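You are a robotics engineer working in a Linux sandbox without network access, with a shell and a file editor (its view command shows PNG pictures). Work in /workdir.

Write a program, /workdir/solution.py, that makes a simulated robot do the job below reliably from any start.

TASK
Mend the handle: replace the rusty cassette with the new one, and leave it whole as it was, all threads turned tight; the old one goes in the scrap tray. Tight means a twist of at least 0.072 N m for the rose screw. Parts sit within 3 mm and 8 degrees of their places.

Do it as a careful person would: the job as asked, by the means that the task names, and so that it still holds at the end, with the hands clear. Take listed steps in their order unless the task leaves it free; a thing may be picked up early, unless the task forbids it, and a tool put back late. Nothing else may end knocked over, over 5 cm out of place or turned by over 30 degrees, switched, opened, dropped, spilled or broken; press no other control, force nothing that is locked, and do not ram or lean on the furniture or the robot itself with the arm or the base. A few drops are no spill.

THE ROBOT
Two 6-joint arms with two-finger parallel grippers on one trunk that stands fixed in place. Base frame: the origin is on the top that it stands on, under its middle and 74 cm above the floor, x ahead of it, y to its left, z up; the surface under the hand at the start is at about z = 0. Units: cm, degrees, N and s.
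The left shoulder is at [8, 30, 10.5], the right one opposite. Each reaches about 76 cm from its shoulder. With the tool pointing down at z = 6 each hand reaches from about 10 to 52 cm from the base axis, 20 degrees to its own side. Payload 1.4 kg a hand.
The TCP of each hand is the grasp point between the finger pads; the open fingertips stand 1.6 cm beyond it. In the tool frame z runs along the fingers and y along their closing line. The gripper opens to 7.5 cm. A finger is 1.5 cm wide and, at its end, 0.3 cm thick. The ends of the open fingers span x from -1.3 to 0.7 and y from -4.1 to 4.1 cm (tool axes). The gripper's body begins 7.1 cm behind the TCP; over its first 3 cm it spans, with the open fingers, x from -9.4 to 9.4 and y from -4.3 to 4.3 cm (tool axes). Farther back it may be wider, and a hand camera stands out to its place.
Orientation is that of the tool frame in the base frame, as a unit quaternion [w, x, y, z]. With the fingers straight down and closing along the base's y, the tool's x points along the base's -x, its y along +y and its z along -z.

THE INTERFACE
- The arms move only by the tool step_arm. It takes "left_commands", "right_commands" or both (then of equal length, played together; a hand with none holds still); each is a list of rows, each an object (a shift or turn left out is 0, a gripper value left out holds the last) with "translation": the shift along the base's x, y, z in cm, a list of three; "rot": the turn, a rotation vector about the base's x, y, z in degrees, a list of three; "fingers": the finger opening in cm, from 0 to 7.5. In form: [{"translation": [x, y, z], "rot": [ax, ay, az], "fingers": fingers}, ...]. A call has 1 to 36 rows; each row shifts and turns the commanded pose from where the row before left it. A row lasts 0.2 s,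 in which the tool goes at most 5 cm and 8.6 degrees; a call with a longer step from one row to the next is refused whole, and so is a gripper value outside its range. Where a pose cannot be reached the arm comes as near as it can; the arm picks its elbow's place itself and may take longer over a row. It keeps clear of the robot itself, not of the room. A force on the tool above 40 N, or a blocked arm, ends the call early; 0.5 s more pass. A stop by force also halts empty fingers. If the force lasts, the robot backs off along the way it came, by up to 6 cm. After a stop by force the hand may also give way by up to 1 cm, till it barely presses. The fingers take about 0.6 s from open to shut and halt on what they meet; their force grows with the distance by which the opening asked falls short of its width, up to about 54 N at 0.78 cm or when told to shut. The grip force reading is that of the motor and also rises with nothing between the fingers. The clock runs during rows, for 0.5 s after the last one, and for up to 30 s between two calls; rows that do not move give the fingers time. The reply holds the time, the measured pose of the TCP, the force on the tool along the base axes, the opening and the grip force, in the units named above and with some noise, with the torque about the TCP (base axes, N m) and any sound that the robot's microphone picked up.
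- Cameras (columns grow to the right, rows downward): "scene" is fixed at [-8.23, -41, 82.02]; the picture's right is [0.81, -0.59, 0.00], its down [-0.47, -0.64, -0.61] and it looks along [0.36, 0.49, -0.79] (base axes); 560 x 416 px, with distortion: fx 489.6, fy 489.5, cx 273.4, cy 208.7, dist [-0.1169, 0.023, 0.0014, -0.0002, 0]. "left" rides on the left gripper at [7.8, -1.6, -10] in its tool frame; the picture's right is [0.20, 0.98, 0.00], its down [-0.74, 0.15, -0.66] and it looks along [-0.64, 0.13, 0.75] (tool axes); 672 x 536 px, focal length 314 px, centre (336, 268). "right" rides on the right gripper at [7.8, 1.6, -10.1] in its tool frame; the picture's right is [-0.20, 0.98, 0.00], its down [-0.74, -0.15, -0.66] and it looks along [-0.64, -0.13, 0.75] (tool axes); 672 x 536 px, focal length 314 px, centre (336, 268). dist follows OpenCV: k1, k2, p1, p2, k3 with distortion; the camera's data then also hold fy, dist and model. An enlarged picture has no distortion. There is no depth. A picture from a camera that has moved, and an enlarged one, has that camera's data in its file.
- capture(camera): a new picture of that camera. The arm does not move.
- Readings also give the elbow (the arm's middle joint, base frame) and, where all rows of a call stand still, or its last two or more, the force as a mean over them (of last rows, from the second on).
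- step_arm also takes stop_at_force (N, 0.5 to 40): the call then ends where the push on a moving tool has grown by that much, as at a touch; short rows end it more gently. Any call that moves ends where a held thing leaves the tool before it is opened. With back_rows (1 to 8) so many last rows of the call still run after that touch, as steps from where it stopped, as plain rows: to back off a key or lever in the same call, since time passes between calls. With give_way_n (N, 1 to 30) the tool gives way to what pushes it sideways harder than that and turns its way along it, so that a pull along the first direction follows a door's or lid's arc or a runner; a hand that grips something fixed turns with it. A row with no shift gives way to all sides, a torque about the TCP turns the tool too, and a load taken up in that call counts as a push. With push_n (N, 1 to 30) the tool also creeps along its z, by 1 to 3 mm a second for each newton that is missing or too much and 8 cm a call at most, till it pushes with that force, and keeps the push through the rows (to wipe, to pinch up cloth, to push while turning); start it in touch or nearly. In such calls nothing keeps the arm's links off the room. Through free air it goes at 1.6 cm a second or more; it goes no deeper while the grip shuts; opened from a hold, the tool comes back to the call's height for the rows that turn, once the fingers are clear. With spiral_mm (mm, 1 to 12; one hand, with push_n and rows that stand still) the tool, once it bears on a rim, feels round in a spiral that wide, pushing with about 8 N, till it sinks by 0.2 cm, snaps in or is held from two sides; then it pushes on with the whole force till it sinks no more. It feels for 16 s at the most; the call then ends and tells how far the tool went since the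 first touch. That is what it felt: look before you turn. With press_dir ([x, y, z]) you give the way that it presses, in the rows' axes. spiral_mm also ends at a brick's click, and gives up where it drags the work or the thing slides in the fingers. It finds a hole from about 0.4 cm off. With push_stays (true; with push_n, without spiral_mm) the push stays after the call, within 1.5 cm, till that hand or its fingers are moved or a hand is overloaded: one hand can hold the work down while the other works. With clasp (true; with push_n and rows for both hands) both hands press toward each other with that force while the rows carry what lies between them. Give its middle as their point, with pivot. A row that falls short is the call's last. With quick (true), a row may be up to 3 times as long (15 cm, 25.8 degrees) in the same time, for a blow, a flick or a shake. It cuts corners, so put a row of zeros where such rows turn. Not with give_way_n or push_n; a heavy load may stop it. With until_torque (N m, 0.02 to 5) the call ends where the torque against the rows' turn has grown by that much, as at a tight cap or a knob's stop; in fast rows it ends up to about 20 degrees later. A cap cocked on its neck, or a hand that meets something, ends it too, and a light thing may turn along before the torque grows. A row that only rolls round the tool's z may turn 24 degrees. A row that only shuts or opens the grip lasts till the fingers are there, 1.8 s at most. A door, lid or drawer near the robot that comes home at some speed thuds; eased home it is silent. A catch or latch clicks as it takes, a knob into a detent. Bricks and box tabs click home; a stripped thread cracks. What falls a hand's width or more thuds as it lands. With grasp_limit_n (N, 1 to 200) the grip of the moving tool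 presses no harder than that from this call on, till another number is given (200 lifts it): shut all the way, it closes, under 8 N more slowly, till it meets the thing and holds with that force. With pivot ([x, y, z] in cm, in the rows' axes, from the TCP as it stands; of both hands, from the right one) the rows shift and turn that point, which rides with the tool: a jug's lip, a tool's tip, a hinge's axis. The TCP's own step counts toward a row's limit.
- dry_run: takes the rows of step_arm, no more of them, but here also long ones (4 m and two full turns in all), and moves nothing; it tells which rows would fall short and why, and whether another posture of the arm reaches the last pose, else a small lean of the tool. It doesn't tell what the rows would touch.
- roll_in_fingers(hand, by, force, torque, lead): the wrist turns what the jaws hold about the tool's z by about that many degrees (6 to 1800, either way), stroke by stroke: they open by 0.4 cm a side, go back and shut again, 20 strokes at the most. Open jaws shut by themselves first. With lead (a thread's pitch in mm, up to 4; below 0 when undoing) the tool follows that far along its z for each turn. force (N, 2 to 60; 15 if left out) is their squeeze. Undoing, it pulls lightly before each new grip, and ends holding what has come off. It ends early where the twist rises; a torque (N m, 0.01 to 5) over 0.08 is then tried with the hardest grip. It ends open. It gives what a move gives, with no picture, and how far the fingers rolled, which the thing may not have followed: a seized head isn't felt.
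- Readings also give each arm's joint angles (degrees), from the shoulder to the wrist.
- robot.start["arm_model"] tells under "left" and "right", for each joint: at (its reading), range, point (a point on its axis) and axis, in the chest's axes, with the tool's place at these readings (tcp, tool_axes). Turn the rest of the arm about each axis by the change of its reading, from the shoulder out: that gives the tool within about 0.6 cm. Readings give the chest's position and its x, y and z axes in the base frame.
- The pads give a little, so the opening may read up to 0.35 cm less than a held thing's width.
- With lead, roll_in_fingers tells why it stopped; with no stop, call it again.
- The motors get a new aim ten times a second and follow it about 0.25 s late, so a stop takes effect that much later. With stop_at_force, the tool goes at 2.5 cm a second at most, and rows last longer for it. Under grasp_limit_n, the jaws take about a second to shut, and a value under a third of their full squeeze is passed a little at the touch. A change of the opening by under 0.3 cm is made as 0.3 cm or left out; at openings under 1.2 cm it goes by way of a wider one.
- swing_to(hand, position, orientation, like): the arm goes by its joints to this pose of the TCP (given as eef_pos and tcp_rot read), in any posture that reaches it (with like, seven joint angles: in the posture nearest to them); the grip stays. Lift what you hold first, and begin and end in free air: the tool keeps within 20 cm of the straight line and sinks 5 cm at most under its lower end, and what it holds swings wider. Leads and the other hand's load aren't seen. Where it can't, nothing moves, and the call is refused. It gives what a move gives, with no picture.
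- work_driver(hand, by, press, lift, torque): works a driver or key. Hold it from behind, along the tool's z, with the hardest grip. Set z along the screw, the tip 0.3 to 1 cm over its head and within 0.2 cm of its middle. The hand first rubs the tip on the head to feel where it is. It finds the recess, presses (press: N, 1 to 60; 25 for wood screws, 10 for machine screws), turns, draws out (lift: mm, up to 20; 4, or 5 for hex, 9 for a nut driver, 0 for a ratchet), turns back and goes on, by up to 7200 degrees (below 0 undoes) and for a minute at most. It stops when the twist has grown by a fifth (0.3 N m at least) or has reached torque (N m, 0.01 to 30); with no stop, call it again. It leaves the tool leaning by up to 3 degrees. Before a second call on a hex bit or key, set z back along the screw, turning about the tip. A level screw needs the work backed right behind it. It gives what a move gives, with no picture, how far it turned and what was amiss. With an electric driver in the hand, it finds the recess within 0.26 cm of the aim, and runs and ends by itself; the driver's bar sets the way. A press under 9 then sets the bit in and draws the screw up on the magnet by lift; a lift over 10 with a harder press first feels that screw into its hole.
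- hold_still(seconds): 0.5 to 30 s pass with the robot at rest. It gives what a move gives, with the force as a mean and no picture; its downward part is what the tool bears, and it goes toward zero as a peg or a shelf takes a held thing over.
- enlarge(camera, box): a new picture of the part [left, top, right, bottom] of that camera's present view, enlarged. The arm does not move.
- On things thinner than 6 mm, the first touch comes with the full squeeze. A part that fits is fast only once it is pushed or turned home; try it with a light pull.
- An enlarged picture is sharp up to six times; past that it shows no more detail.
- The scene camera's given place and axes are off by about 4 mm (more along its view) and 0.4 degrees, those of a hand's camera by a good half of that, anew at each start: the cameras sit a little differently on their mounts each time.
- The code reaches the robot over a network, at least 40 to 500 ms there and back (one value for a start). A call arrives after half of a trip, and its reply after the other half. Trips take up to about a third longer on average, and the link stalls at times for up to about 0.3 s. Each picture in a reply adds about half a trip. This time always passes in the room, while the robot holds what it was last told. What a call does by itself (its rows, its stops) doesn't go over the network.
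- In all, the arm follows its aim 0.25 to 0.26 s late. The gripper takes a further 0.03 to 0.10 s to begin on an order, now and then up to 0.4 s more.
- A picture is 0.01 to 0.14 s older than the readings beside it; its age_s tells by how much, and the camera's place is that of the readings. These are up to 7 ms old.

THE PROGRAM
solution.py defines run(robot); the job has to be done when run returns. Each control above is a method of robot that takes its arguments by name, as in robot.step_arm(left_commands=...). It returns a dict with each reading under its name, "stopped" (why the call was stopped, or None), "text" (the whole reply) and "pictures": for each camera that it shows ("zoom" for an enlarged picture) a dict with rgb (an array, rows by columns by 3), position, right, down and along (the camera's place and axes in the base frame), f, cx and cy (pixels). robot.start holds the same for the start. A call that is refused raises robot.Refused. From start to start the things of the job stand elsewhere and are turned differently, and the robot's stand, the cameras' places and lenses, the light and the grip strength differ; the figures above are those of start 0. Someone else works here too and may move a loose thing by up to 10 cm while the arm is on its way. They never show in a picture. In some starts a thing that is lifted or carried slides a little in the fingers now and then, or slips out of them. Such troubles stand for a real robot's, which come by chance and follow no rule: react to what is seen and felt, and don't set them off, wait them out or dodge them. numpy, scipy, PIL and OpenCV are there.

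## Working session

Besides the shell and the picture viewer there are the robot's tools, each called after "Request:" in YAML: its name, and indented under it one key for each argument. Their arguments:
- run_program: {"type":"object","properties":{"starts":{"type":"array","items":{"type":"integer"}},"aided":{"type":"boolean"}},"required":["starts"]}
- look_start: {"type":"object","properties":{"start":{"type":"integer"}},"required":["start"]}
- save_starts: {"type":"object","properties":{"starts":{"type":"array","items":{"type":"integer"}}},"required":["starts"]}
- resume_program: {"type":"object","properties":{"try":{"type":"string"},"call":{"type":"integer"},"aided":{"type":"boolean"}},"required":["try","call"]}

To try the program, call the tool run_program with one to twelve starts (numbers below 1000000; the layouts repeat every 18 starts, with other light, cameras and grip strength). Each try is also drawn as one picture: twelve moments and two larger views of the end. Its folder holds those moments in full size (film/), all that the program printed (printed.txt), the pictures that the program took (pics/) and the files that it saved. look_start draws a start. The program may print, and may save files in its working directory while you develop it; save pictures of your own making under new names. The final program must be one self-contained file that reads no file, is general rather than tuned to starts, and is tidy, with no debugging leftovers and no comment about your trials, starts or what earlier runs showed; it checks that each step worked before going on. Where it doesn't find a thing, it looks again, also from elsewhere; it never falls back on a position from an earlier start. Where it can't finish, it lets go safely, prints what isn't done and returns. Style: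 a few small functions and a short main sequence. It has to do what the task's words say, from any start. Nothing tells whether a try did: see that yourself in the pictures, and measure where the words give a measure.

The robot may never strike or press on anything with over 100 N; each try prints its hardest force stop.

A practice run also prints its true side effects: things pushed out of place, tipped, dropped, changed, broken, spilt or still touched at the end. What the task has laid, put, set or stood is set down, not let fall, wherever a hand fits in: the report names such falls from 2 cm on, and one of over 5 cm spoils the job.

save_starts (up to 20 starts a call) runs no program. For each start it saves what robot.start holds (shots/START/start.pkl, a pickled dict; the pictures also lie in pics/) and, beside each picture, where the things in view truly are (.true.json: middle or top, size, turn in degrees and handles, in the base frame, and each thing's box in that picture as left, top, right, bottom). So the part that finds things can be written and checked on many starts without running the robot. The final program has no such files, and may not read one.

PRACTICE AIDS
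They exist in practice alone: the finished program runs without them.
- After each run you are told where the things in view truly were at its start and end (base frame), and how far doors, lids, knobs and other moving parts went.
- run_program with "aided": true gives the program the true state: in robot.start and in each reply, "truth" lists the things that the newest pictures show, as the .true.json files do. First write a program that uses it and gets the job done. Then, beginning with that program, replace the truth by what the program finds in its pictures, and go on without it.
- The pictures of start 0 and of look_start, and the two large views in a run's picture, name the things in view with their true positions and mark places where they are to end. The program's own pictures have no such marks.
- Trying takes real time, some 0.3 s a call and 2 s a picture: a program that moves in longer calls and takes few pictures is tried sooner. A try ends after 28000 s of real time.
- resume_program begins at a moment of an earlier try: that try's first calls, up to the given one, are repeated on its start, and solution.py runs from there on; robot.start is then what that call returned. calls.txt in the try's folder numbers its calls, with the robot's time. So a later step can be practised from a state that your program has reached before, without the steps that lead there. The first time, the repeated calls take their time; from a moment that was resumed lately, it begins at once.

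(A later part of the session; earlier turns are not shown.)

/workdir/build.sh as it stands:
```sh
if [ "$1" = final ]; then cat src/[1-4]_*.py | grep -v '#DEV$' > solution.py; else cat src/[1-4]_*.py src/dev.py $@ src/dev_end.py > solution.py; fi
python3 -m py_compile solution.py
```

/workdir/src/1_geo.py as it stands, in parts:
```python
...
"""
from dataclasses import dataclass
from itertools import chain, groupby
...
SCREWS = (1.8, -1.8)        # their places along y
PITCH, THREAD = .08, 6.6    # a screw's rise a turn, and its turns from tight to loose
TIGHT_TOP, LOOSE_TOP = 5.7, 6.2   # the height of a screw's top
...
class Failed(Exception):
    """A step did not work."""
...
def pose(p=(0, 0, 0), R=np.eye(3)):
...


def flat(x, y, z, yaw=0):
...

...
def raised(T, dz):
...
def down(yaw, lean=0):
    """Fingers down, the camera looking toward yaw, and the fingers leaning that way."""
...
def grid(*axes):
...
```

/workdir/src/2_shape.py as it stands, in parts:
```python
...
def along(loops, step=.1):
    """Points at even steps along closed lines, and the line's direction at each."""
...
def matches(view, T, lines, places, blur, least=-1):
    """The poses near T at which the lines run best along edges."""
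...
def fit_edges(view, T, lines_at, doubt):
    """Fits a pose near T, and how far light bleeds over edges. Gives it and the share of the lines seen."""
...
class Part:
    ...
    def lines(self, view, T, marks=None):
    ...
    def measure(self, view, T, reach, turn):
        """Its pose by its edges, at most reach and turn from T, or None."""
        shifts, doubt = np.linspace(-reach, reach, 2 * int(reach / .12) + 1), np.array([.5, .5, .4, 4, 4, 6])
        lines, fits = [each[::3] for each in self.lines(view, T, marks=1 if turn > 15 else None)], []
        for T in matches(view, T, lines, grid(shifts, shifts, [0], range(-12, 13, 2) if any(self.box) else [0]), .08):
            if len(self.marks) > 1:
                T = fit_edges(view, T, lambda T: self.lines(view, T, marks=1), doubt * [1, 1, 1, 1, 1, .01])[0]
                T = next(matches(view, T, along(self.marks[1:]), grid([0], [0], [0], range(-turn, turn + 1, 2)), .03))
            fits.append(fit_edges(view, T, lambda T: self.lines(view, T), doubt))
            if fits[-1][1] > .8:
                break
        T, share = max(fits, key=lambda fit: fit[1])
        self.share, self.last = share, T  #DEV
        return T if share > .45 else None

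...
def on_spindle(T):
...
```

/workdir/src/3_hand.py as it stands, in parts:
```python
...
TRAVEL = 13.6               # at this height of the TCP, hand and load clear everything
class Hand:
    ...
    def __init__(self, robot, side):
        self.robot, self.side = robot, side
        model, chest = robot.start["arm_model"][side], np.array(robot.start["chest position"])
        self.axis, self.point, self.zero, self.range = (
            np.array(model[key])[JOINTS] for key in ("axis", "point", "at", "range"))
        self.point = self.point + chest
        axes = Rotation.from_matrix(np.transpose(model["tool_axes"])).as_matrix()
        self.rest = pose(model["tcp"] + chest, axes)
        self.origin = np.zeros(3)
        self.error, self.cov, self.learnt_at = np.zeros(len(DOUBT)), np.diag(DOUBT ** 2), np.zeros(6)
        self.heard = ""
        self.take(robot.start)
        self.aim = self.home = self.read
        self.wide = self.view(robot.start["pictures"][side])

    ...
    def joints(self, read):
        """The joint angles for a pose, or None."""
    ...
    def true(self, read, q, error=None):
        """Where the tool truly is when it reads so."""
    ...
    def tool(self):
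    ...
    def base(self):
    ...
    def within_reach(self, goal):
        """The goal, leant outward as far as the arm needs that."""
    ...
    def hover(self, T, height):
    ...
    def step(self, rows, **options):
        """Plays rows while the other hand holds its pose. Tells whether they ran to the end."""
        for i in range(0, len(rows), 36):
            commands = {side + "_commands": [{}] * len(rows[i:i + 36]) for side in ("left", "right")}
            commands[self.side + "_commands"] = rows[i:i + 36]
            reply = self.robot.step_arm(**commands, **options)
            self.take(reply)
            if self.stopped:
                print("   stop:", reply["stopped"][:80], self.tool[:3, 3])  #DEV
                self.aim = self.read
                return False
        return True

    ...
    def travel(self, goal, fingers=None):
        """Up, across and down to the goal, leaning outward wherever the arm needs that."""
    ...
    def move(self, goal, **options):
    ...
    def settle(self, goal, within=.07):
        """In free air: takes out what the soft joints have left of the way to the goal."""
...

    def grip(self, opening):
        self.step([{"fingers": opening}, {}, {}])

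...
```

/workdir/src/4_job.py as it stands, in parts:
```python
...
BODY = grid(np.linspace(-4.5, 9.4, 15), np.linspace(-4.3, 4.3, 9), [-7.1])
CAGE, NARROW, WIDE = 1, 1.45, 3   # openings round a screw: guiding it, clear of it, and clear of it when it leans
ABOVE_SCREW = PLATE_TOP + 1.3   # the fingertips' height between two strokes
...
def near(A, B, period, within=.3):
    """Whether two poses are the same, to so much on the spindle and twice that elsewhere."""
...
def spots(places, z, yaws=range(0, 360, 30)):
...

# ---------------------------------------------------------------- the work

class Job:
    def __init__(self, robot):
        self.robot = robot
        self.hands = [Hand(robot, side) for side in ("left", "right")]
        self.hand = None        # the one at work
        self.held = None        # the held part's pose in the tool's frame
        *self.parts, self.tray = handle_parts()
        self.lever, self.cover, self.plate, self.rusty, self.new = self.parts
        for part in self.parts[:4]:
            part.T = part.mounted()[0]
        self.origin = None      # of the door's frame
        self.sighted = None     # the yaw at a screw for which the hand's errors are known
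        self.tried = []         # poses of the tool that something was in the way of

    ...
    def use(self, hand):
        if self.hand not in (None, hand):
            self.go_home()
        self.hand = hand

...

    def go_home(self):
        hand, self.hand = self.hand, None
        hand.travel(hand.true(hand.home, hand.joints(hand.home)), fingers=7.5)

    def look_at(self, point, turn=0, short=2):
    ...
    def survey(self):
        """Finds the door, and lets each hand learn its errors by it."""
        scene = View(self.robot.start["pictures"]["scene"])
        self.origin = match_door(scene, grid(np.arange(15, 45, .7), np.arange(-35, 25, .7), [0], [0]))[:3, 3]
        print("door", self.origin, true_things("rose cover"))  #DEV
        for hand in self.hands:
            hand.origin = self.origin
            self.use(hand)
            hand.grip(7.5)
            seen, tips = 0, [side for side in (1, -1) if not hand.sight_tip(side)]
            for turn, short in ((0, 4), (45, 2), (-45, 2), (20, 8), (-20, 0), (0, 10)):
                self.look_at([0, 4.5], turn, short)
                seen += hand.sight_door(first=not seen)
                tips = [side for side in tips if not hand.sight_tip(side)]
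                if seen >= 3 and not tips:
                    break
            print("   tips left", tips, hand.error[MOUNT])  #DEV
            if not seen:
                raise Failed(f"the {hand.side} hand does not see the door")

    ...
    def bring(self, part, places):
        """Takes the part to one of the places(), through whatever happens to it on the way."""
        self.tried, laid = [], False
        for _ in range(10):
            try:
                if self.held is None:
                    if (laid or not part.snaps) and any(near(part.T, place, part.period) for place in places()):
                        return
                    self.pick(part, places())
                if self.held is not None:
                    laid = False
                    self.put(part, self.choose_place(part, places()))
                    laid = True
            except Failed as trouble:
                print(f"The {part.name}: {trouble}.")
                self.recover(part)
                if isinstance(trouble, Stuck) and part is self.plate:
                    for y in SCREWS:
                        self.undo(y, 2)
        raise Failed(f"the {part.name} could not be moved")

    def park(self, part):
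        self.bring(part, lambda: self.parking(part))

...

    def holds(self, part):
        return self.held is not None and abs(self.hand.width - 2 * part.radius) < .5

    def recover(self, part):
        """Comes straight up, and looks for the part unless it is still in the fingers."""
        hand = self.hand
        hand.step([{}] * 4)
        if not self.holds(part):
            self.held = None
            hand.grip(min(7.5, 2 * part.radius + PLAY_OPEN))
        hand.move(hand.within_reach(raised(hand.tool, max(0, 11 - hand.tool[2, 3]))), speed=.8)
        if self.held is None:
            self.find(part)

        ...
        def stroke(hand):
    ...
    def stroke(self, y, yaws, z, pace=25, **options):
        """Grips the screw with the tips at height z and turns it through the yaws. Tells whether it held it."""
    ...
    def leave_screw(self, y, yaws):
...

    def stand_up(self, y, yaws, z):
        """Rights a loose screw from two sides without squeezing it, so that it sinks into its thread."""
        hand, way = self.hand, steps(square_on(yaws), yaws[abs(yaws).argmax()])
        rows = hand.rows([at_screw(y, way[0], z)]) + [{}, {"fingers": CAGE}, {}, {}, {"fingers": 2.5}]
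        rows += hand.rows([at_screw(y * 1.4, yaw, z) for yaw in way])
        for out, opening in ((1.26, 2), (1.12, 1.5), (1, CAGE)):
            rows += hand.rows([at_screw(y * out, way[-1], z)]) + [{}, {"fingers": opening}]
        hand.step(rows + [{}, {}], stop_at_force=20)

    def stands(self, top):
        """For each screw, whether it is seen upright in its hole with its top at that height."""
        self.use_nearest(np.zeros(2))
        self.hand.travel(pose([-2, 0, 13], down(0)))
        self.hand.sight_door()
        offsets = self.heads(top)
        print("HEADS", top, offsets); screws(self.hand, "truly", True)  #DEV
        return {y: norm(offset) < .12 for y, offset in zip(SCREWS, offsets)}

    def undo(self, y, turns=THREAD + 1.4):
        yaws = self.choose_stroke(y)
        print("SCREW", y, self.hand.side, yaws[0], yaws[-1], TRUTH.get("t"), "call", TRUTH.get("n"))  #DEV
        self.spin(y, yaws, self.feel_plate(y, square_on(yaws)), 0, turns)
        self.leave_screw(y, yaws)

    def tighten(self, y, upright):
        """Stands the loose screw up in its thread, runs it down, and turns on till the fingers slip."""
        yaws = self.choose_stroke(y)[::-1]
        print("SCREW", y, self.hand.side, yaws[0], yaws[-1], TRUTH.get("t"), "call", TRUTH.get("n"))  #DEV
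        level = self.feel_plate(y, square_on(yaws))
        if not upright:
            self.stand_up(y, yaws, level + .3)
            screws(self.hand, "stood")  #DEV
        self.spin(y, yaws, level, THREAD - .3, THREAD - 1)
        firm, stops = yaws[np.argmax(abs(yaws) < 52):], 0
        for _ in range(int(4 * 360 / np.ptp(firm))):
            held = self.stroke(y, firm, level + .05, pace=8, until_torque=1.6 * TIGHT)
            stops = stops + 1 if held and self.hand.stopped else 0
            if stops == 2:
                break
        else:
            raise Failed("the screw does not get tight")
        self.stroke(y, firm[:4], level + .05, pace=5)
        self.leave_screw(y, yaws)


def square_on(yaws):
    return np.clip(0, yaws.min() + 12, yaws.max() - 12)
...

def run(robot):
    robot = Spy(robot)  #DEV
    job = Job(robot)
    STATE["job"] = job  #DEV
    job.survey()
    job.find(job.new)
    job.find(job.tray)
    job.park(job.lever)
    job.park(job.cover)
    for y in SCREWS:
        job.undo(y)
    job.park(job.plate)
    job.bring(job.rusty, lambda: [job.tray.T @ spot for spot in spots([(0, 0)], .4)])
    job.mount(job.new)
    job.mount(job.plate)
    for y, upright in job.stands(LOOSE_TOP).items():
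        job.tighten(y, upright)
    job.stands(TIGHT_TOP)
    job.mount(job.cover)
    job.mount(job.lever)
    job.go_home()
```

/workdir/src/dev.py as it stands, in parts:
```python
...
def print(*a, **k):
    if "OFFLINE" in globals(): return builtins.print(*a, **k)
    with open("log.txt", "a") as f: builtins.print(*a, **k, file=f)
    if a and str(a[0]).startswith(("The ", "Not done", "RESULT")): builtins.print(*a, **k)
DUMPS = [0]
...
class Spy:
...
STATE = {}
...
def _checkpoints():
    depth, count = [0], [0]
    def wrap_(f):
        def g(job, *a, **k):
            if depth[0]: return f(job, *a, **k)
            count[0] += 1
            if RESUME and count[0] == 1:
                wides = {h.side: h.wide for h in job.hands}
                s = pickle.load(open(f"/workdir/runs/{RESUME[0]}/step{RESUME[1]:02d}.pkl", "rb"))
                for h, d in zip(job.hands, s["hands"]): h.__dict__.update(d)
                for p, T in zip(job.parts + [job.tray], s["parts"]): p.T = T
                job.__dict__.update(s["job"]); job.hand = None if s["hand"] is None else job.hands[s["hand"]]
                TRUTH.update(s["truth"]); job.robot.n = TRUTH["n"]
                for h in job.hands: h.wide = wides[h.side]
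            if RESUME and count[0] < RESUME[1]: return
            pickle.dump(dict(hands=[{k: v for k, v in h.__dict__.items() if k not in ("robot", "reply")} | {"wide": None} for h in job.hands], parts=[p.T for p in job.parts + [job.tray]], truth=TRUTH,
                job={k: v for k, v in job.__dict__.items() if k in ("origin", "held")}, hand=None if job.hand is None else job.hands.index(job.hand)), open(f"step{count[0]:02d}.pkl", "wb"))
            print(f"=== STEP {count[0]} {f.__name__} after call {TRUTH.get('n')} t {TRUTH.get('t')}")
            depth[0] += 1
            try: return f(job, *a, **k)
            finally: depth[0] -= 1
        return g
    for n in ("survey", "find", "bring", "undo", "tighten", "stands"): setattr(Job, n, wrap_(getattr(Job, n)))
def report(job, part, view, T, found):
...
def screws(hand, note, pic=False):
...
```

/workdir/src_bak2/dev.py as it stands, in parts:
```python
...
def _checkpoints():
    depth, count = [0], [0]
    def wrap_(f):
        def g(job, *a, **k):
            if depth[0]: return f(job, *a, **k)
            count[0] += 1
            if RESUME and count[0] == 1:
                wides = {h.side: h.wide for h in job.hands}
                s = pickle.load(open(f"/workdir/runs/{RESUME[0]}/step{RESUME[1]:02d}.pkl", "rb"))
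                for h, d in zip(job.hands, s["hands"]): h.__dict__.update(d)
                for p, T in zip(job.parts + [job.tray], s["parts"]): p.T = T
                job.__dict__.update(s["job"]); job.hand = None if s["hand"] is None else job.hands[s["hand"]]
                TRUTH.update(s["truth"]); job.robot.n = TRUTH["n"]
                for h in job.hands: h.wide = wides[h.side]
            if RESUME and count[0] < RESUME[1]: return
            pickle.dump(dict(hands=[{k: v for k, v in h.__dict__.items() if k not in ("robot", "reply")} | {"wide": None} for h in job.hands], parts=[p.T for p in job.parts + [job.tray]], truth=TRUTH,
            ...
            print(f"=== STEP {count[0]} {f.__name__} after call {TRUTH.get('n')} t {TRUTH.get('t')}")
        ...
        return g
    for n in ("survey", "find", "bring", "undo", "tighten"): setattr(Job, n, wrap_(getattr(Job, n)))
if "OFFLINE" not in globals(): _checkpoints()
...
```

```bash
cd /workdir && cp -r src src_bak3 && python3 - <<'E'
import re
def sub(f, a, b, n=1):
    s=open(f).read(); assert s.count(a)>=1, (f,a); assert n!=1 or s.count(a)==1,(f,a,s.count(a)); open(f,'w').write(s.replace(a,b))
H='src/3_hand.py'; J='src/4_job.py'; S='src/2_shape.py'; G='src/1_geo.py'
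sub(H,"self.aim = self.home = self.read","self.aim = self.read")
sub(H,"""            if self.stopped:
                print("   stop:", reply["stopped"][:80], self.tool[:3, 3])  #DEV""","""            if self.stopped or "out of reach" in reply["text"]:
                print("   stop:", (reply["stopped"] or reply["text"].split("out of reach")[1].split("\\n")[0])[:200 - 120 * bool(self.stopped)], self.tool[:3, 3])  #DEV""")
sub(H,'''    def grip(self, opening):''','''    def rise(self, height):
        self.move(self.hover(self.tool, max(height, self.tool[2, 3])), speed=.8)

    def stand_aside(self):
        """Folds the arm to its own side, where it is out of the other's way."""
        self.travel(flat(*self.base[:2], 0, 40 * np.sign(self.point[0, 1])) @ pose([24, 0, 15], down(0)), fingers=7.5)

    def grip(self, opening):''')
sub(S,"doubt = np.linspace(-reach, reach, 2 * int(reach / .12) + 1), np.array([.5, .5, .4, 4, 4, 6])","doubt = np.linspace(-reach, reach, 2 * int(reach / .12) + 1), np.array([.5, .5, .4, 4, 4, 6])")
sub(S,"""            if len(self.marks) > 1:
                T = fit_edges(view, T, lambda T: self.lines(view, T, marks=1), doubt * [1, 1, 1, 1, 1, .01])[0]
                T = next(matches(view, T, along(self.marks[1:]), grid([0], [0], [0], range(-turn, turn + 1, 2)), .03))
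            fits.append(fit_edges(view, T, lambda T: self.lines(view, T), doubt))
            if fits[-1][1] > .8:
                break
""","""            if self.marks:  # the first is round, and the others tell its yaw
                T, share = fit_edges(view, T, lambda T: self.lines(view, T, marks=1), doubt * [1, 1, 1, 1, 1, .01])
            if self.marks[1:]:
                T = next(matches(view, T, along(self.marks[1:]), grid([0], [0], [0], range(-turn, turn + 1, 2)), .03))
            if len(self.marks) != 1:
                T, share = fit_edges(view, T, lambda T: self.lines(view, T), doubt)
            fits.append((T, share))
            if share > .8:
                break
""")
sub(G,"from dataclasses import dataclass","from contextlib import suppress\nfrom dataclasses import dataclass")
sub(J,"CAGE, NARROW, WIDE = 1, 1.45, 3   # openings round a screw: guiding it, clear of it, and clear of it when it leans","NARROW, WIDE = 1.45, 3      # openings round a screw: between strokes, and at first")
sub(J,"""        self.held = None        # the held part's pose in the tool's frame
""","""        self.load = None        # the part that it was last to move
        self.held = None        # that part's pose in the tool's frame while it is held
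""")
sub(J,"""        if self.hand not in (None, hand):
            self.go_home()
""","""        if self.hand not in (None, hand):
            self.hand.stand_aside()
""")
sub(J,'''    def go_home(self):
        hand, self.hand = self.hand, None
        hand.travel(hand.true(hand.home, hand.joints(hand.home)), fingers=7.5)
''','''    def withdraw(self):
        """Sets down what is still held, lets go and takes the hand away."""
        if self.held is not None:
            with suppress(Failed):
                self.park(self.load)
        hand = self.hand
        if self.held is not None:
            hand.move(raised(hand.tool, -hand.tool[2, 3]), speed=.4, stop_at_force=8)
        hand.grip(min(7.5, hand.width + .7))
        with suppress(Failed):
            hand.rise(TRAVEL)
            hand.stand_aside()
''')
sub(J,"""        self.hand = None        # the one at work
""","""        self.hand = self.hands[1]   # the one at work
""")
sub(J,"if self.hand not in (None, hand):","if hand is not self.hand:")
sub(J,"""        for hand in self.hands:
            hand.origin = self.origin
            self.use(hand)
""","""        for hand in self.hands:
            hand.origin = self.origin
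        for hand in self.hands:
            self.use(hand)
""")
sub(J,"""        self.tried, laid = [], False
        for _ in range(10):
            try:
                if self.held is None:
                    if (laid or not part.snaps) and any(near(part.T, place, part.period) for place in places()):
                        return
""","""        self.load, self.tried, laid = part, [], False
        for _ in range(10):
            try:
                if self.held is None:
                    if (laid or not part.snaps) and self.lies_at(part, places()):
                        return
""")
sub(J,'''    def park(self, part):''','''    def lies_at(self, part, places):
        """Whether it lies at one of the places; the plate on the spindle only with its screws upright."""
        return any(near(part.T, place, part.period) for place in places) and (
            part is not self.plate or not on_spindle(part.T) or all(self.stands(LOOSE_TOP)))

    def park(self, part):''')
sub(J,"        hand.move(hand.within_reach(raised(hand.tool, max(0, 11 - hand.tool[2, 3]))), speed=.8)\n","        hand.rise(11)\n")
s=open(J).read()
a=s.index("    def stand_up("); b=s.index("    def stands(")
s=s[:a]+s[b:]
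s=s.replace("return {y: norm(offset) < .12 for y, offset in zip(SCREWS, offsets)}","return [norm(offset) < .12 for offset in offsets]")
s=s.replace('''    def tighten(self, y, upright):
        """Stands the loose screw up in its thread, runs it down, and turns on till the fingers slip."""''','''    @retried
    def tighten(self, y):
        """Runs the screw down, and turns on till the fingers slip."""''')
s=s.replace('''        if not upright:
            self.stand_up(y, yaws, level + .3)
            screws(self.hand, "stood")  #DEV
''','')
s=s.replace('''        self.stroke(y, firm[:4], level + .05, pace=5)
        self.leave_screw(y, yaws)
''','''        self.stroke(y, firm[:4], level + .05, pace=5)
        self.leave_screw(y, yaws)
        if not self.stands(TIGHT_TOP)[SCREWS.index(y)]:
            raise Failed("the screw's head is not down on the plate")
''')
s=s.replace("    def undo(self, y, turns=THREAD + 1.4):","    @retried\n    def undo(self, y, turns=THREAD + 1.4):")
s=s.replace('''# ---------------------------------------------------------------- the work
''','''def retried(work):
    """Lets work on a screw begin anew from above when it fails."""
    def tries(job, *args):
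        for _ in range(3):
            try:
                return work(job, *args)
            except Failed as trouble:
                print(f"A screw: {trouble}.")
                job.hand.grip(max(job.hand.width, NARROW))
                job.hand.rise(11)
        raise Failed("a screw could not be turned")
    return tries


# ---------------------------------------------------------------- the work
''')
s=s.replace('''    def holds(self, part):''','''    def scrap(self, part):
        self.bring(part, lambda: [self.tray.T @ spot for spot in spots([(0, 0)], .4)])

    def holds(self, part):''')
a=s.index("def run(robot):")
s=s[:a]+'''def run(robot):
    robot = Spy(robot)  #DEV
    job = Job(robot)
    STATE["job"] = job  #DEV
    plan = [
        ("find the door", job.survey),
        ("find the new cassette", job.find, job.new),
        ("find the scrap tray", job.find, job.tray),
        ("pull off the lever", job.park, job.lever),
        ("pull off the cover", job.park, job.cover),
        ("undo the first screw", job.undo, SCREWS[0]),
        ("undo the second screw", job.undo, SCREWS[1]),
        ("lift off the plate", job.park, job.plate),
        ("scrap the rusty cassette", job.scrap, job.rusty),
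        ("fit the new cassette", job.mount, job.new),
        ("fit the plate", job.mount, job.plate),
        ("tighten the first screw", job.tighten, SCREWS[0]),
        ("tighten the second screw", job.tighten, SCREWS[1]),
        ("press on the cover", job.mount, job.cover),
        ("press on the lever", job.mount, job.lever)]
    for done, (_, step, *things) in enumerate(plan):
        try:
            step(*things)
        except (Failed, robot.Refused) as trouble:
            print(f"Not done, as {trouble}: " + ", ".join(name for name, *_ in plan[done:]) + ".")
            break
    job.withdraw()
'''
open(J,'w').write(s)
sub('src/dev.py','("The ", "Not done", "RESULT")','("The ", "A screw", "Not done", "RESULT")')
sub('src/dev.py','("survey", "find", "bring", "undo", "tighten", "stands")','("survey", "find", "bring", "undo", "tighten")')
E
cat > x2.py <<'E'
_m = Job.mount
_l = Job.line_up_screws
OFF=[None]
def line_up_screws(job, goal, height):
    goal=_l(job, goal, height)
    if height < 1 and OFF[0] is not None:
        print("PROVOKE", OFF[0]); goal = pose(OFF[0]) @ goal; OFF[0] = None
        job.hand.settle(raised(goal, .9), .03)
    return goal
def mount(job, part):
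    _m(job, part)
    if part is job.plate:
        rng=np.random.default_rng(int(abs(job.origin).sum()*1000))
        for k in range(2):
            if k == 1:
                a=rng.uniform(0,6.28); OFF[0]=np.array([np.cos(a),np.sin(a),0])*rng.uniform(.15,.25)
            job.park(part); _m(job, part)
Job.mount = mount; Job.line_up_screws = line_up_screws
E
cat fake.py | head -80; cat ff.sh
```

```text
from off import *
import io,contextlib
def truth_of(s):
    T={}
    for f in glob.glob(f'shots/{s}/pics/*.true.json'):
        for t in json.load(open(f))['things']:
            if 'centre' in t: T[t['name']]=t
    if 'new cassette' not in T: T['new cassette']=dict(name='new cassette',centre=[30,-33,.5],yaw=40,foot_top_z=[0,1])
    return list(T.values())
class Fake:
    Refused=RuntimeError
    def __init__(s,n):
        s.start=pickle.load(open(f'shots/{n}/start.pkl','rb')); s.start['truth']=truth_of(n)
        s.h={k:Hand(s,k) for k in('left','right')}; s.T={k:h.read.copy() for k,h in s.h.items()}; s.w=dict(left=7.5,right=7.5); s.t=0; s.bad=0; s.q={k:h.q for k,h in s.h.items()}
    def step_arm(s,left_commands,right_commands,**o):
        stop=None
        for k,rows in(('left',left_commands),('right',right_commands)):
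            for r in rows:
                t,v=np.array(r.get('translation',[0,0,0.])),np.array(r.get('rot',[0,0,0.]))
                pure=norm(t)==0 and norm(v)>0 and abs(abs(unit(v)@s.T[k][:3,2])-1)<1e-4
                assert norm(t)<=5 and norm(v)<=(25.8 if o.get('quick') else 8.6),(t,v)
                s.T[k]=pose(s.T[k][:3,3]+t,rot(v)@s.T[k][:3,:3])
                if 'fingers' in r:
                    s.w[k]=r['fingers']
                    if r['fingers']==0:
                        f=sys._getframe()
                        while f and 'part' not in f.f_locals: f=f.f_back
                        s.w[k]=2*f.f_locals['part'].radius if f else .77
                if norm(t)+norm(v)>0:
                    q=s.h[k].joints(s.T[k]); h=s.h[k]
                    if q is None or min((q-h.range[:,0]).min(),(h.range[:,1]-q).min())<-1: s.bad+=1; print('      BAD',k,s.T[k][:3,3],q)
                    else: s.q[k]=q
                if o.get('stop_at_force')==4 and s.T[k][2,3]<PLATE_TOP+TIP and norm(t)>0: stop='touch'; break
        s.t+=.2*len(rows)+.9
        r=dict(stopped=stop,time_s=s.t)
        for k in s.T:
            x,y,z,w=Rotation.from_matrix(s.T[k][:3,:3]).as_quat(); q=s.q[k]
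            r.update({k+'_tcp_rot':[w,x,y,z],k+'_eef_pos':s.T[k][:3,3],k+'_joint angles':[*q[:2],0,*q[2:]],k+'_grip_width':s.w[k],k+'_force':[0,0,0],k+'_moment':[0,0,0]})
        return r
def sd(self,first=False): self.origin[:]=spindle(); return True
Hand.sight_door=sd; Hand.sight_tip=lambda *a:True; Hand.zoom=Hand.look=lambda *a:None
def find(job,part): part.T=true_pose(part.name,TRUTH['start'])
def survey(job):
    job.origin=spindle()
    for h in job.hands: h.origin=job.origin
Job.find=find; Job.survey=survey; Job.heads=lambda *a:np.zeros((2,3)); Job.check_tray=Job.snap_home=lambda *a:None
import off; off.screws=lambda *a,**k:None
Job.tighten=Job.undo=lambda *a:None
Job.locate=Job.see_held=lambda *a:None
for n in map(int,sys.argv[1:]):
    f=Fake(n); os.chdir('/workdir/tmp'); o=io.StringIO(); t=time.time()
    with contextlib.redirect_stdout(o):
        try: run(f)
        except Failed as e: print('FAILED',e)
    os.chdir('/workdir'); print('==',n,'sim',round(f.t),'cpu',round(time.time()-t),'bad',f.bad)
    print('\n'.join(l[:100] for l in o.getvalue().split('\n') if l[:4] in('PLAN','SCRE','FAIL','   t','The ')or'BAD'in l)[:2500])
export OMP_NUM_THREADS=1; (timeout 550 python3 fake.py $1 > tmp/f1.txt 2>&1 & timeout 550 python3 fake.py $2 > tmp/f2.txt 2>&1; wait); cat tmp/f1.txt tmp/f2.txt | cut -c1-75 | sed -E 's/PLAN //; s/ cassette//; s/ +/ /g; s/(lean [0-9]+).*/\1/; s/(\] -?[0-9]+ yaw -?[0-9]+).*/\1/; s/yaw //; s/lean 0//; s/([0-9])\.[0-9]* /\1 /g; s/ [0-9.]+ *\]/]/' | awk '/^==/{printf "\n%s\n",$0;next}{printf "%s|",$0}'
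```

```bash
cd /workdir && sed -i "s/r=dict(stopped=stop,time_s=s.t)/r=dict(stopped=stop,time_s=s.t,text='')/; s/'   t','The ')/'   t','The ','Not ')/" fake.py && sh ff.sh "3 0" "14 9" && sh build.sh x2.py
```

```text
== 3 sim 189 cpu 4 bad 0
lever right 90 | to [-5 -7] 0 90|cover right 30 | to [-4 7] 30 60|plate right 45 | to [ 6 -5] -45 0|rusty right 45 lean 21| to [ 8 35] 22 67|new right -28 | to [0 0] 0 -30|plate right 0 | to [0 0] 0 45|cover right 60 | to [0 0] 0 30|lever right 90 | to [0 0] 0 90|
== 0 sim 195 cpu 3 bad 0
lever right 90 | to [-5 -7] 0 90|cover right 45 | to [-4 7] 30 75|plate right 45 | to [ 6 -5] -45 0|rusty left -75 lean 14| to [10 28] 44 -31|new right -5 | to [0 0] -180 45|plate right 0 | to [0 0] 0 45|cover right 75 | to [0 0] 0 45|lever right 90 | to [0 0] 0 90|
== 14 sim 198 cpu 4 bad 0
lever right 90 | to [ 5 -7] 0 90|cover right 45 | to [-4 7] 0 45|plate right 45 lean 14| to [-6 14] -45 0|rusty left -60 lean 14| to [12 33] 53 -7|new right 69 | to [0 0] -180 0|plate right 0 lean 14| to [0 0] 0 45|cover right 45 | to [0 0] 0 45|lever right 90 | to [0 0] 0 90|
== 9 sim 198 cpu 4 bad 0
lever right 90 | to [ 5 -7] 0 90|cover right 45 | to [-4 7] 0 45|plate right 45 lean 14| to [-6 14] -45 0|rusty left -45 lean 14| to [ 8 27] 34 -11|new right -83 | to [0 0] 0 30|plate right 0 lean 14| to [0 0] 0 45|cover right 45 | to [0 0] 0 45|lever right 90 | to [0 0] 0 90|
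```

Request:
run_program:
  starts: [108,109,110,111,112,113,114,115,116,117,118,119]
  aided: true

```text
start 108: the program ran to its end; ended at 1104 s after 652 calls; force stops 0; side effects: none; picture: runs/034_start108/film.png
truly, at the start (base frame, cm): new cassette middle [25.3, -23.7, 0.5], turned 161.0 degrees; rose cover middle [23.0, -12.5, 4.8], turned -90.0 degrees; door lever middle [23.0, -7.6, 8.1], turned -90.0 degrees; handle scrap top [33.6, 15.8, 0.4], turned -76.0 degrees; scrap tray middle [33.6, 15.8, 1.1], turned -76.0 degrees; door handle leaflet middle [54.1, 4.1, 13.3], turned -96.0 degrees; cross screwdriver middle [12.7, 7.0, 1.5], turned -109.0 degrees
truly, at the end (base frame, cm): rose cover middle [23.0, -12.5, 4.8], turned -90.0 degrees; door lever middle [23.0, -7.6, 8.1], turned -91.0 degrees; rusty cassette middle [33.5, 16.1, 0.9], turned -45.0 degrees; handle scrap top [33.6, 15.8, 0.4], turned -76.0 degrees; scrap tray middle [33.6, 15.8, 1.1], turned -76.0 degrees; cross screwdriver middle [12.7, 7.0, 1.5], turned -109.0 degrees
The lever: something is in the way down.
RESULT ended 1104.4

start 109: the program ran to its end; ended at 1205 s after 664 calls; force stops 0; side effects: none; picture: runs/034_start109/film.png
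truly, at the start (base frame, cm): new cassette middle [22.5, -20.5, 0.5], turned 69.0 degrees; rose cover middle [28.0, -2.5, 4.8], turned -90.0 degrees; door lever middle [28.0, 2.4, 8.1], turned -90.0 degrees; handle scrap top [38.5, 27.8, 0.4], turned -76.0 degrees; scrap tray middle [38.5, 27.8, 1.1], turned -76.0 degrees; cross screwdriver middle [19.6, 22.6, 1.5], turned -113.0 degrees; door handle leaflet middle [57.5, -4.6, 13.3], turned -97.0 degrees
truly, at the end (base frame, cm): new cassette middle [28.0, -2.5, 4.0], turned 90.0 degrees; rose plate middle [28.0, -2.5, 4.9], turned -91.0 degrees; rose screw middle [28.0, -0.7, 4.3], turned 39.0 degrees; rose cover middle [28.0, -2.5, 4.8], turned -90.0 degrees; door lever middle [28.0, 2.4, 8.1], turned -90.0 degrees; rusty cassette middle [38.1, 28.0, 0.9], turned -76.0 degrees; handle scrap top [38.5, 27.8, 0.4], turned -76.0 degrees; cross screwdriver middle [19.6, 22.6, 1.5], turned -113.0 degrees; scrap tray middle [38.5, 27.8, 1.1], turned -76.0 degrees
The plate: it does not come off.
RESULT ended 1205.0

start 110: the program ran to its end; ended at 402 s after 302 calls; force stops 0; side effects: none; picture: runs/034_start110/film.png
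truly, at the start (base frame, cm): new cassette middle [36.4, -33.1, 0.5], turned 167.0 degrees; rose cover middle [33.0, -22.5, 4.8], turned -90.0 degrees; door lever middle [33.0, -17.6, 8.1], turned -90.0 degrees; cross screwdriver middle [32.1, 7.4, 1.5], turned -118.0 degrees; door handle leaflet middle [67.3, -19.7, 13.3], turned -91.0 degrees; scrap tray middle [49.9, 2.8, 1.1], turned -82.0 degrees
truly, at the end (base frame, cm): new cassette middle [36.4, -33.1, 0.5], turned 167.0 degrees; rose plate middle [33.0, -22.5, 4.9], turned -90.0 degrees; rose cover middle [33.1, -10.8, 4.8], turned -33.0 degrees; door lever middle [27.4, -25.2, 2.8], turned -90.0 degrees; rusty cassette middle [33.0, -22.5, 4.0], turned -90.0 degrees; handle scrap top [49.9, 2.8, 0.4], turned -82.0 degrees; cross screwdriver middle [32.1, 7.4, 1.5], turned -118.0 degrees
The cover: something is in the way down.
The cover: something is in the way down.
The cover: something is in the way down.
The cover: something is in the way down.
The cover: something is in the way down.
The cover: something is in the way down.
The cover: something is in the way down.
The cover: something is in the way down.
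The cover: something is in the way down.
The cover: something is in the way down.
Not done, as the cover could not be moved: pull off the cover, undo the first screw, undo the second screw, lift off the plate, scrap the rusty cassette, fit the new cassette, fit the plate, tighten the first screw, tighten the second screw, press on the cover, press on the lever.
The cover: something is in the way down.
The cover: something is in the way down.
The cover: something is in the way down.
The cover: something is in the way down.
The cover: something is in the way down.
The cover: something is in the way down.
The cover: something is in the way down.
The cover: something is in the way down.
The cover: something is in the way down.
The cover: something is in the way down.
RESULT ended 401.8

start 111: the program ran to its end; ended at 1561 s after 845 calls; force stops 0; side effects: none; picture: runs/034_start111/film.png
truly, at the start (base frame, cm): new cassette middle [31.5, -44.4, 0.5], turned -88.0 degrees; rose cover middle [23.0, -17.5, 4.8], turned -90.0 degrees; door lever middle [23.0, -12.6, 8.1], turned -90.0 degrees; scrap tray middle [31.2, 17.5, 1.1], turned -98.0 degrees; door handle leaflet middle [53.7, -8.4, 13.3], turned -101.0 degrees; cross screwdriver middle [11.0, 10.6, 1.5], turned -94.0 degrees
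truly, at the end (base frame, cm): rose cover middle [23.0, -17.5, 4.8], turned -90.0 degrees; door lever middle [23.0, -12.6, 8.1], turned -90.0 degrees; rusty cassette middle [30.6, 17.9, 0.9], turned -38.0 degrees; handle scrap top [31.2, 17.5, 0.4], turned -98.0 degrees; scrap tray middle [31.2, 17.5, 1.1], turned -98.0 degrees; cross screwdriver middle [11.0, 10.6, 1.5], turned -94.0 degrees
The new cassette: it is not where it was.
RESULT ended 1561.2

start 112: the program ran to its end; ended at 1184 s after 742 calls; force stops 1, the hardest at 40 N; side effects: none; picture: runs/034_start112/film.png
truly, at the start (base frame, cm): new cassette middle [13.8, -6.8, 0.5], turned -51.0 degrees; rose cover middle [28.0, -2.5, 4.8], turned -90.0 degrees; door lever middle [28.0, 2.4, 8.1], turned -90.0 degrees; handle scrap top [36.3, 20.9, 0.4], turned -111.0 degrees; scrap tray middle [36.3, 20.9, 1.1], turned -111.0 degrees; cross screwdriver middle [21.3, 31.2, 1.5], turned -109.0 degrees; door handle leaflet middle [57.9, 0.4, 13.3], turned -80.0 degrees
truly, at the end (base frame, cm): new cassette middle [28.0, -2.5, 4.0], turned -92.0 degrees; rose plate middle [28.0, -2.5, 4.9], turned -90.0 degrees; rose screw middle [28.0, -0.7, 4.7], turned 138.0 degrees; rose screw middle [30.6, -5.8, 3.8], turned -116.0 degrees; rose cover middle [24.1, 4.6, 4.8], turned -90.0 degrees; door lever middle [33.8, -4.8, 2.8], turned -90.0 degrees; rusty cassette middle [36.5, 20.9, 0.9], turned 39.0 degrees; handle scrap top [36.3, 20.9, 0.4], turned -111.0 degrees; cross screwdriver middle [21.3, 31.2, 1.5], turned -109.0 degrees; scrap tray middle [36.3, 20.9, 1.1], turned -111.0 degrees
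Not done, as the plate could not be moved: fit the plate, tighten the first screw, tighten the second screw, press on the cover, press on the lever.
RESULT ended 1183.4

start 113: the program ran to its end; ended at 1553 s after 808 calls; force stops 0; side effects: none; picture: runs/034_start113/film.png
truly, at the start (base frame, cm): new cassette middle [19.7, -23.1, 0.5], turned -162.0 degrees; rose cover middle [33.0, -7.5, 4.8], turned -90.0 degrees; door lever middle [33.0, -2.6, 8.1], turned -90.0 degrees; handle scrap top [46.1, 24.4, 0.4], turned -105.0 degrees; scrap tray middle [46.1, 24.4, 1.1], turned -105.0 degrees; cross screwdriver middle [20.1, 12.4, 1.5], turned -58.0 degrees; door handle leaflet middle [65.0, -11.7, 13.3], turned -97.0 degrees
truly, at the end (base frame, cm): rose cover middle [33.0, -7.5, 4.8], turned -92.0 degrees; door lever middle [33.0, -2.6, 8.1], turned -90.0 degrees; rusty cassette middle [45.8, 24.6, 0.9], turned -46.0 degrees; handle scrap top [46.1, 24.4, 0.4], turned -105.0 degrees; scrap tray middle [46.1, 24.4, 1.1], turned -105.0 degrees; cross screwdriver middle [20.1, 12.4, 1.5], turned -58.0 degrees
The plate: it does not come off.
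The plate: it does not come off.
RESULT ended 1553.0

start 114: the program ran to its end; ended at 1502 s after 871 calls; force stops 0; side effects: none; picture: runs/034_start114/film.png
truly, at the start (base frame, cm): new cassette middle [45.7, -30.2, 0.5], turned 122.0 degrees; rose cover middle [33.0, -7.5, 4.8], turned -90.0 degrees; door lever middle [33.0, -2.6, 8.1], turned -90.0 degrees; handle scrap top [47.9, 10.0, 0.4], turned -84.0 degrees; cross screwdriver middle [21.7, 20.5, 1.5], turned -128.0 degrees; scrap tray middle [47.9, 10.0, 1.1], turned -84.0 degrees; door handle leaflet middle [68.7, -3.9, 13.3], turned -92.0 degrees
truly, at the end (base frame, cm): rose cover middle [33.0, -7.5, 4.8], turned -89.0 degrees; door lever middle [33.0, -2.6, 8.1], turned -90.0 degrees; rusty cassette middle [48.0, 10.3, 0.9], turned -54.0 degrees; handle scrap top [48.0, 10.0, 0.4], turned -84.0 degrees; cross screwdriver middle [21.7, 20.5, 1.5], turned -128.0 degrees; scrap tray middle [48.0, 10.0, 1.1], turned -84.0 degrees
RESULT ended 1501.5

start 115: the program ran to its end; ended at 1441 s after 803 calls; force stops 0; side effects: none; picture: runs/034_start115/film.png
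truly, at the start (base frame, cm): new cassette middle [17.6, -20.1, 0.5], turned 5.0 degrees; rose cover middle [33.0, -7.5, 4.8], turned -90.0 degrees; door lever middle [33.0, -2.6, 8.1], turned -90.0 degrees; handle scrap top [45.1, 23.2, 0.4], turned -109.0 degrees; scrap tray middle [45.1, 23.2, 1.1], turned -109.0 degrees; cross screwdriver middle [18.9, 16.7, 1.5], turned -115.0 degrees; door handle leaflet middle [64.3, -7.8, 13.3], turned -86.0 degrees
truly, at the end (base frame, cm): rose cover middle [33.0, -7.5, 4.8], turned -89.0 degrees; door lever middle [33.0, -2.6, 8.1], turned -90.0 degrees; rusty cassette middle [44.8, 23.4, 0.9], turned -48.0 degrees; handle scrap top [45.1, 23.2, 0.4], turned -109.0 degrees; cross screwdriver middle [18.9, 16.7, 1.5], turned -115.0 degrees; scrap tray middle [45.1, 23.2, 1.1], turned -109.0 degrees
RESULT ended 1441.1

start 116: the program ran to its end; ended at 1161 s after 711 calls; force stops 0; side effects: none; picture: runs/034_start116/film.png
truly, at the start (base frame, cm): new cassette middle [29.6, -14.8, 0.5], turned 86.0 degrees; rose cover middle [28.0, -2.5, 4.8], turned -90.0 degrees; door lever middle [28.0, 2.4, 8.1], turned -90.0 degrees; handle scrap top [40.9, 28.2, 0.4], turned -97.0 degrees; scrap tray middle [40.9, 28.2, 1.1], turned -97.0 degrees; cross screwdriver middle [20.7, 29.5, 1.5], turned -122.0 degrees; door handle leaflet middle [61.0, 2.5, 13.3], turned -98.0 degrees
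truly, at the end (base frame, cm): new cassette middle [28.0, -2.5, 4.0], turned 89.0 degrees; rose plate middle [28.0, -2.5, 4.9], turned -88.0 degrees; rose screw middle [28.0, -0.7, 4.3], turned 34.0 degrees; rose screw middle [28.0, -4.3, 4.3], turned -31.0 degrees; rose cover middle [28.0, -2.5, 4.8], turned -88.0 degrees; door lever middle [28.0, 2.4, 8.1], turned -90.0 degrees; rusty cassette middle [40.4, 28.3, 0.9], turned -7.0 degrees; handle scrap top [40.9, 28.2, 0.4], turned -97.0 degrees; cross screwdriver middle [20.7, 29.5, 1.5], turned -122.0 degrees; scrap tray middle [40.9, 28.2, 1.1], turned -97.0 degrees
RESULT ended 1161.4

start 117: the program ran to its end; ended at 1730 s after 1032 calls; force stops 0; side effects: none; picture: runs/034_start117/film.png
truly, at the start (base frame, cm): new cassette middle [31.0, -16.8, 0.5], turned 157.0 degrees; rose cover middle [33.0, -7.5, 4.8], turned -90.0 degrees; door lever middle [33.0, -2.6, 8.1], turned -90.0 degrees; handle scrap top [41.6, 19.9, 0.4], turned -116.0 degrees; scrap tray middle [41.6, 19.9, 1.1], turned -116.0 degrees; cross screwdriver middle [26.9, 26.5, 1.5], turned -66.0 degrees; door handle leaflet middle [61.3, 6.0, 13.3], turned -90.0 degrees
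truly, at the end (base frame, cm): new cassette middle [33.0, -7.5, 4.0], turned 86.0 degrees; rose plate middle [33.0, -7.5, 4.9], turned -85.0 degrees; rose screw middle [34.2, -11.5, 3.8], turned 21.0 degrees; rose screw middle [33.0, -9.3, 4.7], turned -135.0 degrees; rose cover middle [29.0, -0.4, 4.8], turned -120.0 degrees; door lever middle [38.6, -10.2, 2.8], turned -90.0 degrees; rusty cassette middle [42.1, 20.2, 0.9], turned -56.0 degrees; handle scrap top [41.6, 19.9, 0.4], turned -116.0 degrees; cross screwdriver middle [26.9, 26.5, 1.5], turned -66.0 degrees; scrap tray middle [41.6, 19.9, 1.1], turned -116.0 degrees
The new cassette: something is in the way down.
The new cassette: something is in the way down.
The new cassette: it has slid in the fingers.
The plate: it has slid in the fingers.
Not done, as the plate could not be moved: fit the plate, tighten the first screw, tighten the second screw, press on the cover, press on the lever.
RESULT ended 1729.5

start 118: the program ran to its end; ended at 506 s after 290 calls; force stops 0; side effects: none; picture: runs/034_start118/film.png
truly, at the start (base frame, cm): new cassette middle [16.9, -7.6, 0.5], turned 165.0 degrees; rose cover middle [33.0, -12.5, 4.8], turned -90.0 degrees; door lever middle [33.0, -7.6, 8.1], turned -90.0 degrees; handle scrap top [43.0, 19.4, 0.4], turned -69.0 degrees; scrap tray middle [43.0, 19.4, 1.1], turned -69.0 degrees; cross screwdriver middle [26.5, 20.7, 1.5], turned -103.0 degrees; door handle leaflet middle [64.8, -12.9, 13.3], turned -83.0 degrees
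truly, at the end (base frame, cm): new cassette middle [16.9, -7.6, 0.5], turned 165.0 degrees; rose plate middle [33.0, -12.5, 4.9], turned -92.0 degrees; rose cover middle [29.2, -5.6, 4.8], turned -90.0 degrees; door lever middle [27.5, -15.3, 2.8], turned -91.0 degrees; rusty cassette middle [33.0, -12.5, 4.0], turned -90.0 degrees; cross screwdriver middle [26.5, 20.7, 1.5], turned -103.0 degrees; scrap tray middle [43.0, 19.4, 1.1], turned -69.0 degrees
A screw: the fingers have lost the screw.
A screw: the fingers have lost the screw.
A screw: the fingers have lost the screw.
Not done, as a screw could not be turned: undo the second screw, lift off the plate, scrap the rusty cassette, fit the new cassette, fit the plate, tighten the first screw, tighten the second screw, press on the cover, press on the lever.
RESULT ended 505.4

start 119: the program ran to its end; ended at 1199 s after 713 calls; force stops 0; side effects: none; picture: runs/034_start119/film.png
truly, at the start (base frame, cm): new cassette middle [18.8, -15.7, 0.5], turned 123.0 degrees; rose cover middle [28.0, -2.5, 4.8], turned -90.0 degrees; door lever middle [28.0, 2.4, 8.1], turned -90.0 degrees; handle scrap top [36.3, 30.4, 0.4], turned -90.0 degrees; scrap tray middle [36.3, 30.4, 1.1], turned -90.0 degrees; cross screwdriver middle [20.8, 21.8, 1.5], turned -56.0 degrees; door handle leaflet middle [60.0, -3.4, 13.3], turned -94.0 degrees
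truly, at the end (base frame, cm): new cassette middle [28.0, -2.5, 4.0], turned 93.0 degrees; rose plate middle [28.0, -2.5, 4.9], turned -93.0 degrees; rose screw middle [28.0, -4.3, 4.2], turned -143.0 degrees; rose cover middle [28.0, -2.5, 4.8], turned -91.0 degrees; door lever middle [28.1, 2.4, 8.1], turned -91.0 degrees; rusty cassette middle [35.8, 30.9, 0.9], turned -90.0 degrees; handle scrap top [36.3, 30.4, 0.4], turned -90.0 degrees; scrap tray middle [36.3, 30.4, 1.1], turned -90.0 degrees; cross screwdriver middle [20.8, 21.8, 1.5], turned -56.0 degrees
RESULT ended 1198.7
```

```bash
cd /workdir
for s in 108 109 111 112 113 114 115 116 117 119; do echo "== $s"; grep -E "PROVOKE|HEADS 6.2|truly|^The |HEARD (thud|[a-z ]*land)" runs/034_start$s/log.txt | python3 -c "
import sys,re
out=[];last=None
for l in sys.stdin:
    if l.startswith('HEADS'): last=1; continue
    if l.startswith('truly'):
        if last:
            m=re.findall(r'\(\[([^\]]*)\], (\d+), ([\d.]+)',l); out.append('tilt '+'/'.join(x[1] for x in m[2:]))
        last=None
    else: out.append(l.strip()[:40])
print(' | '.join(out))"; done
```

```text
== 108
tilt 0/0 | tilt 0/0 | PROVOKE [ 0.04 -0.18  0.  ] | tilt 0/0 | The lever: something is in the way down.
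== 109
tilt 0/0 | tilt 0/0 | The plate: it does not come off. | PROVOKE [-0.22 -0.09  0.  ] | tilt 0/0
== 111
The new cassette: it is not where it was | tilt 0/0 | tilt 0/0 | PROVOKE [-0.19 -0.09  0.  ] | tilt 0/16 | tilt 0/9 | tilt 0/0
== 112
tilt 0/10 | tilt 12/84 | tilt 0/84 | tilt 0/84 | tilt 0/84 | tilt 0/84 | tilt 0/84 | tilt 0/84 | tilt 0/84
== 113
tilt 0/0 | tilt 0/0 | The plate: it does not come off. | The plate: it does not come off. | PROVOKE [0.15 0.03 0.  ] | tilt 0/0
== 114
tilt 0/0 | tilt 0/0 | PROVOKE [ 0.14 -0.17  0.  ] | tilt 0/0
== 115
tilt 6/0 | tilt 0/0 | tilt 0/0 | PROVOKE [-0.19 -0.09  0.  ] | tilt 6/5 | tilt 0/0
== 116
tilt 0/0 | tilt 17/0 | tilt 0/0 | PROVOKE [ 0.03 -0.23  0.  ] | tilt 0/0
== 117
The new cassette: something is in the wa | The new cassette: something is in the wa | The new cassette: it has slid in the fin | tilt 0/0 | tilt 0/0 | PROVOKE [0.12 0.11 0.  ] | tilt 10/7 | The plate: it has slid in the fingers. | tilt 84/37 | tilt 84/38 | tilt 84/38 | tilt 84/5 | tilt 84/0 | tilt 84/0 | tilt 84/0
== 119
tilt 0/0 | tilt 0/16 | tilt 0/0 | PROVOKE [0.15 0.   0.  ] | tilt 0/0
```

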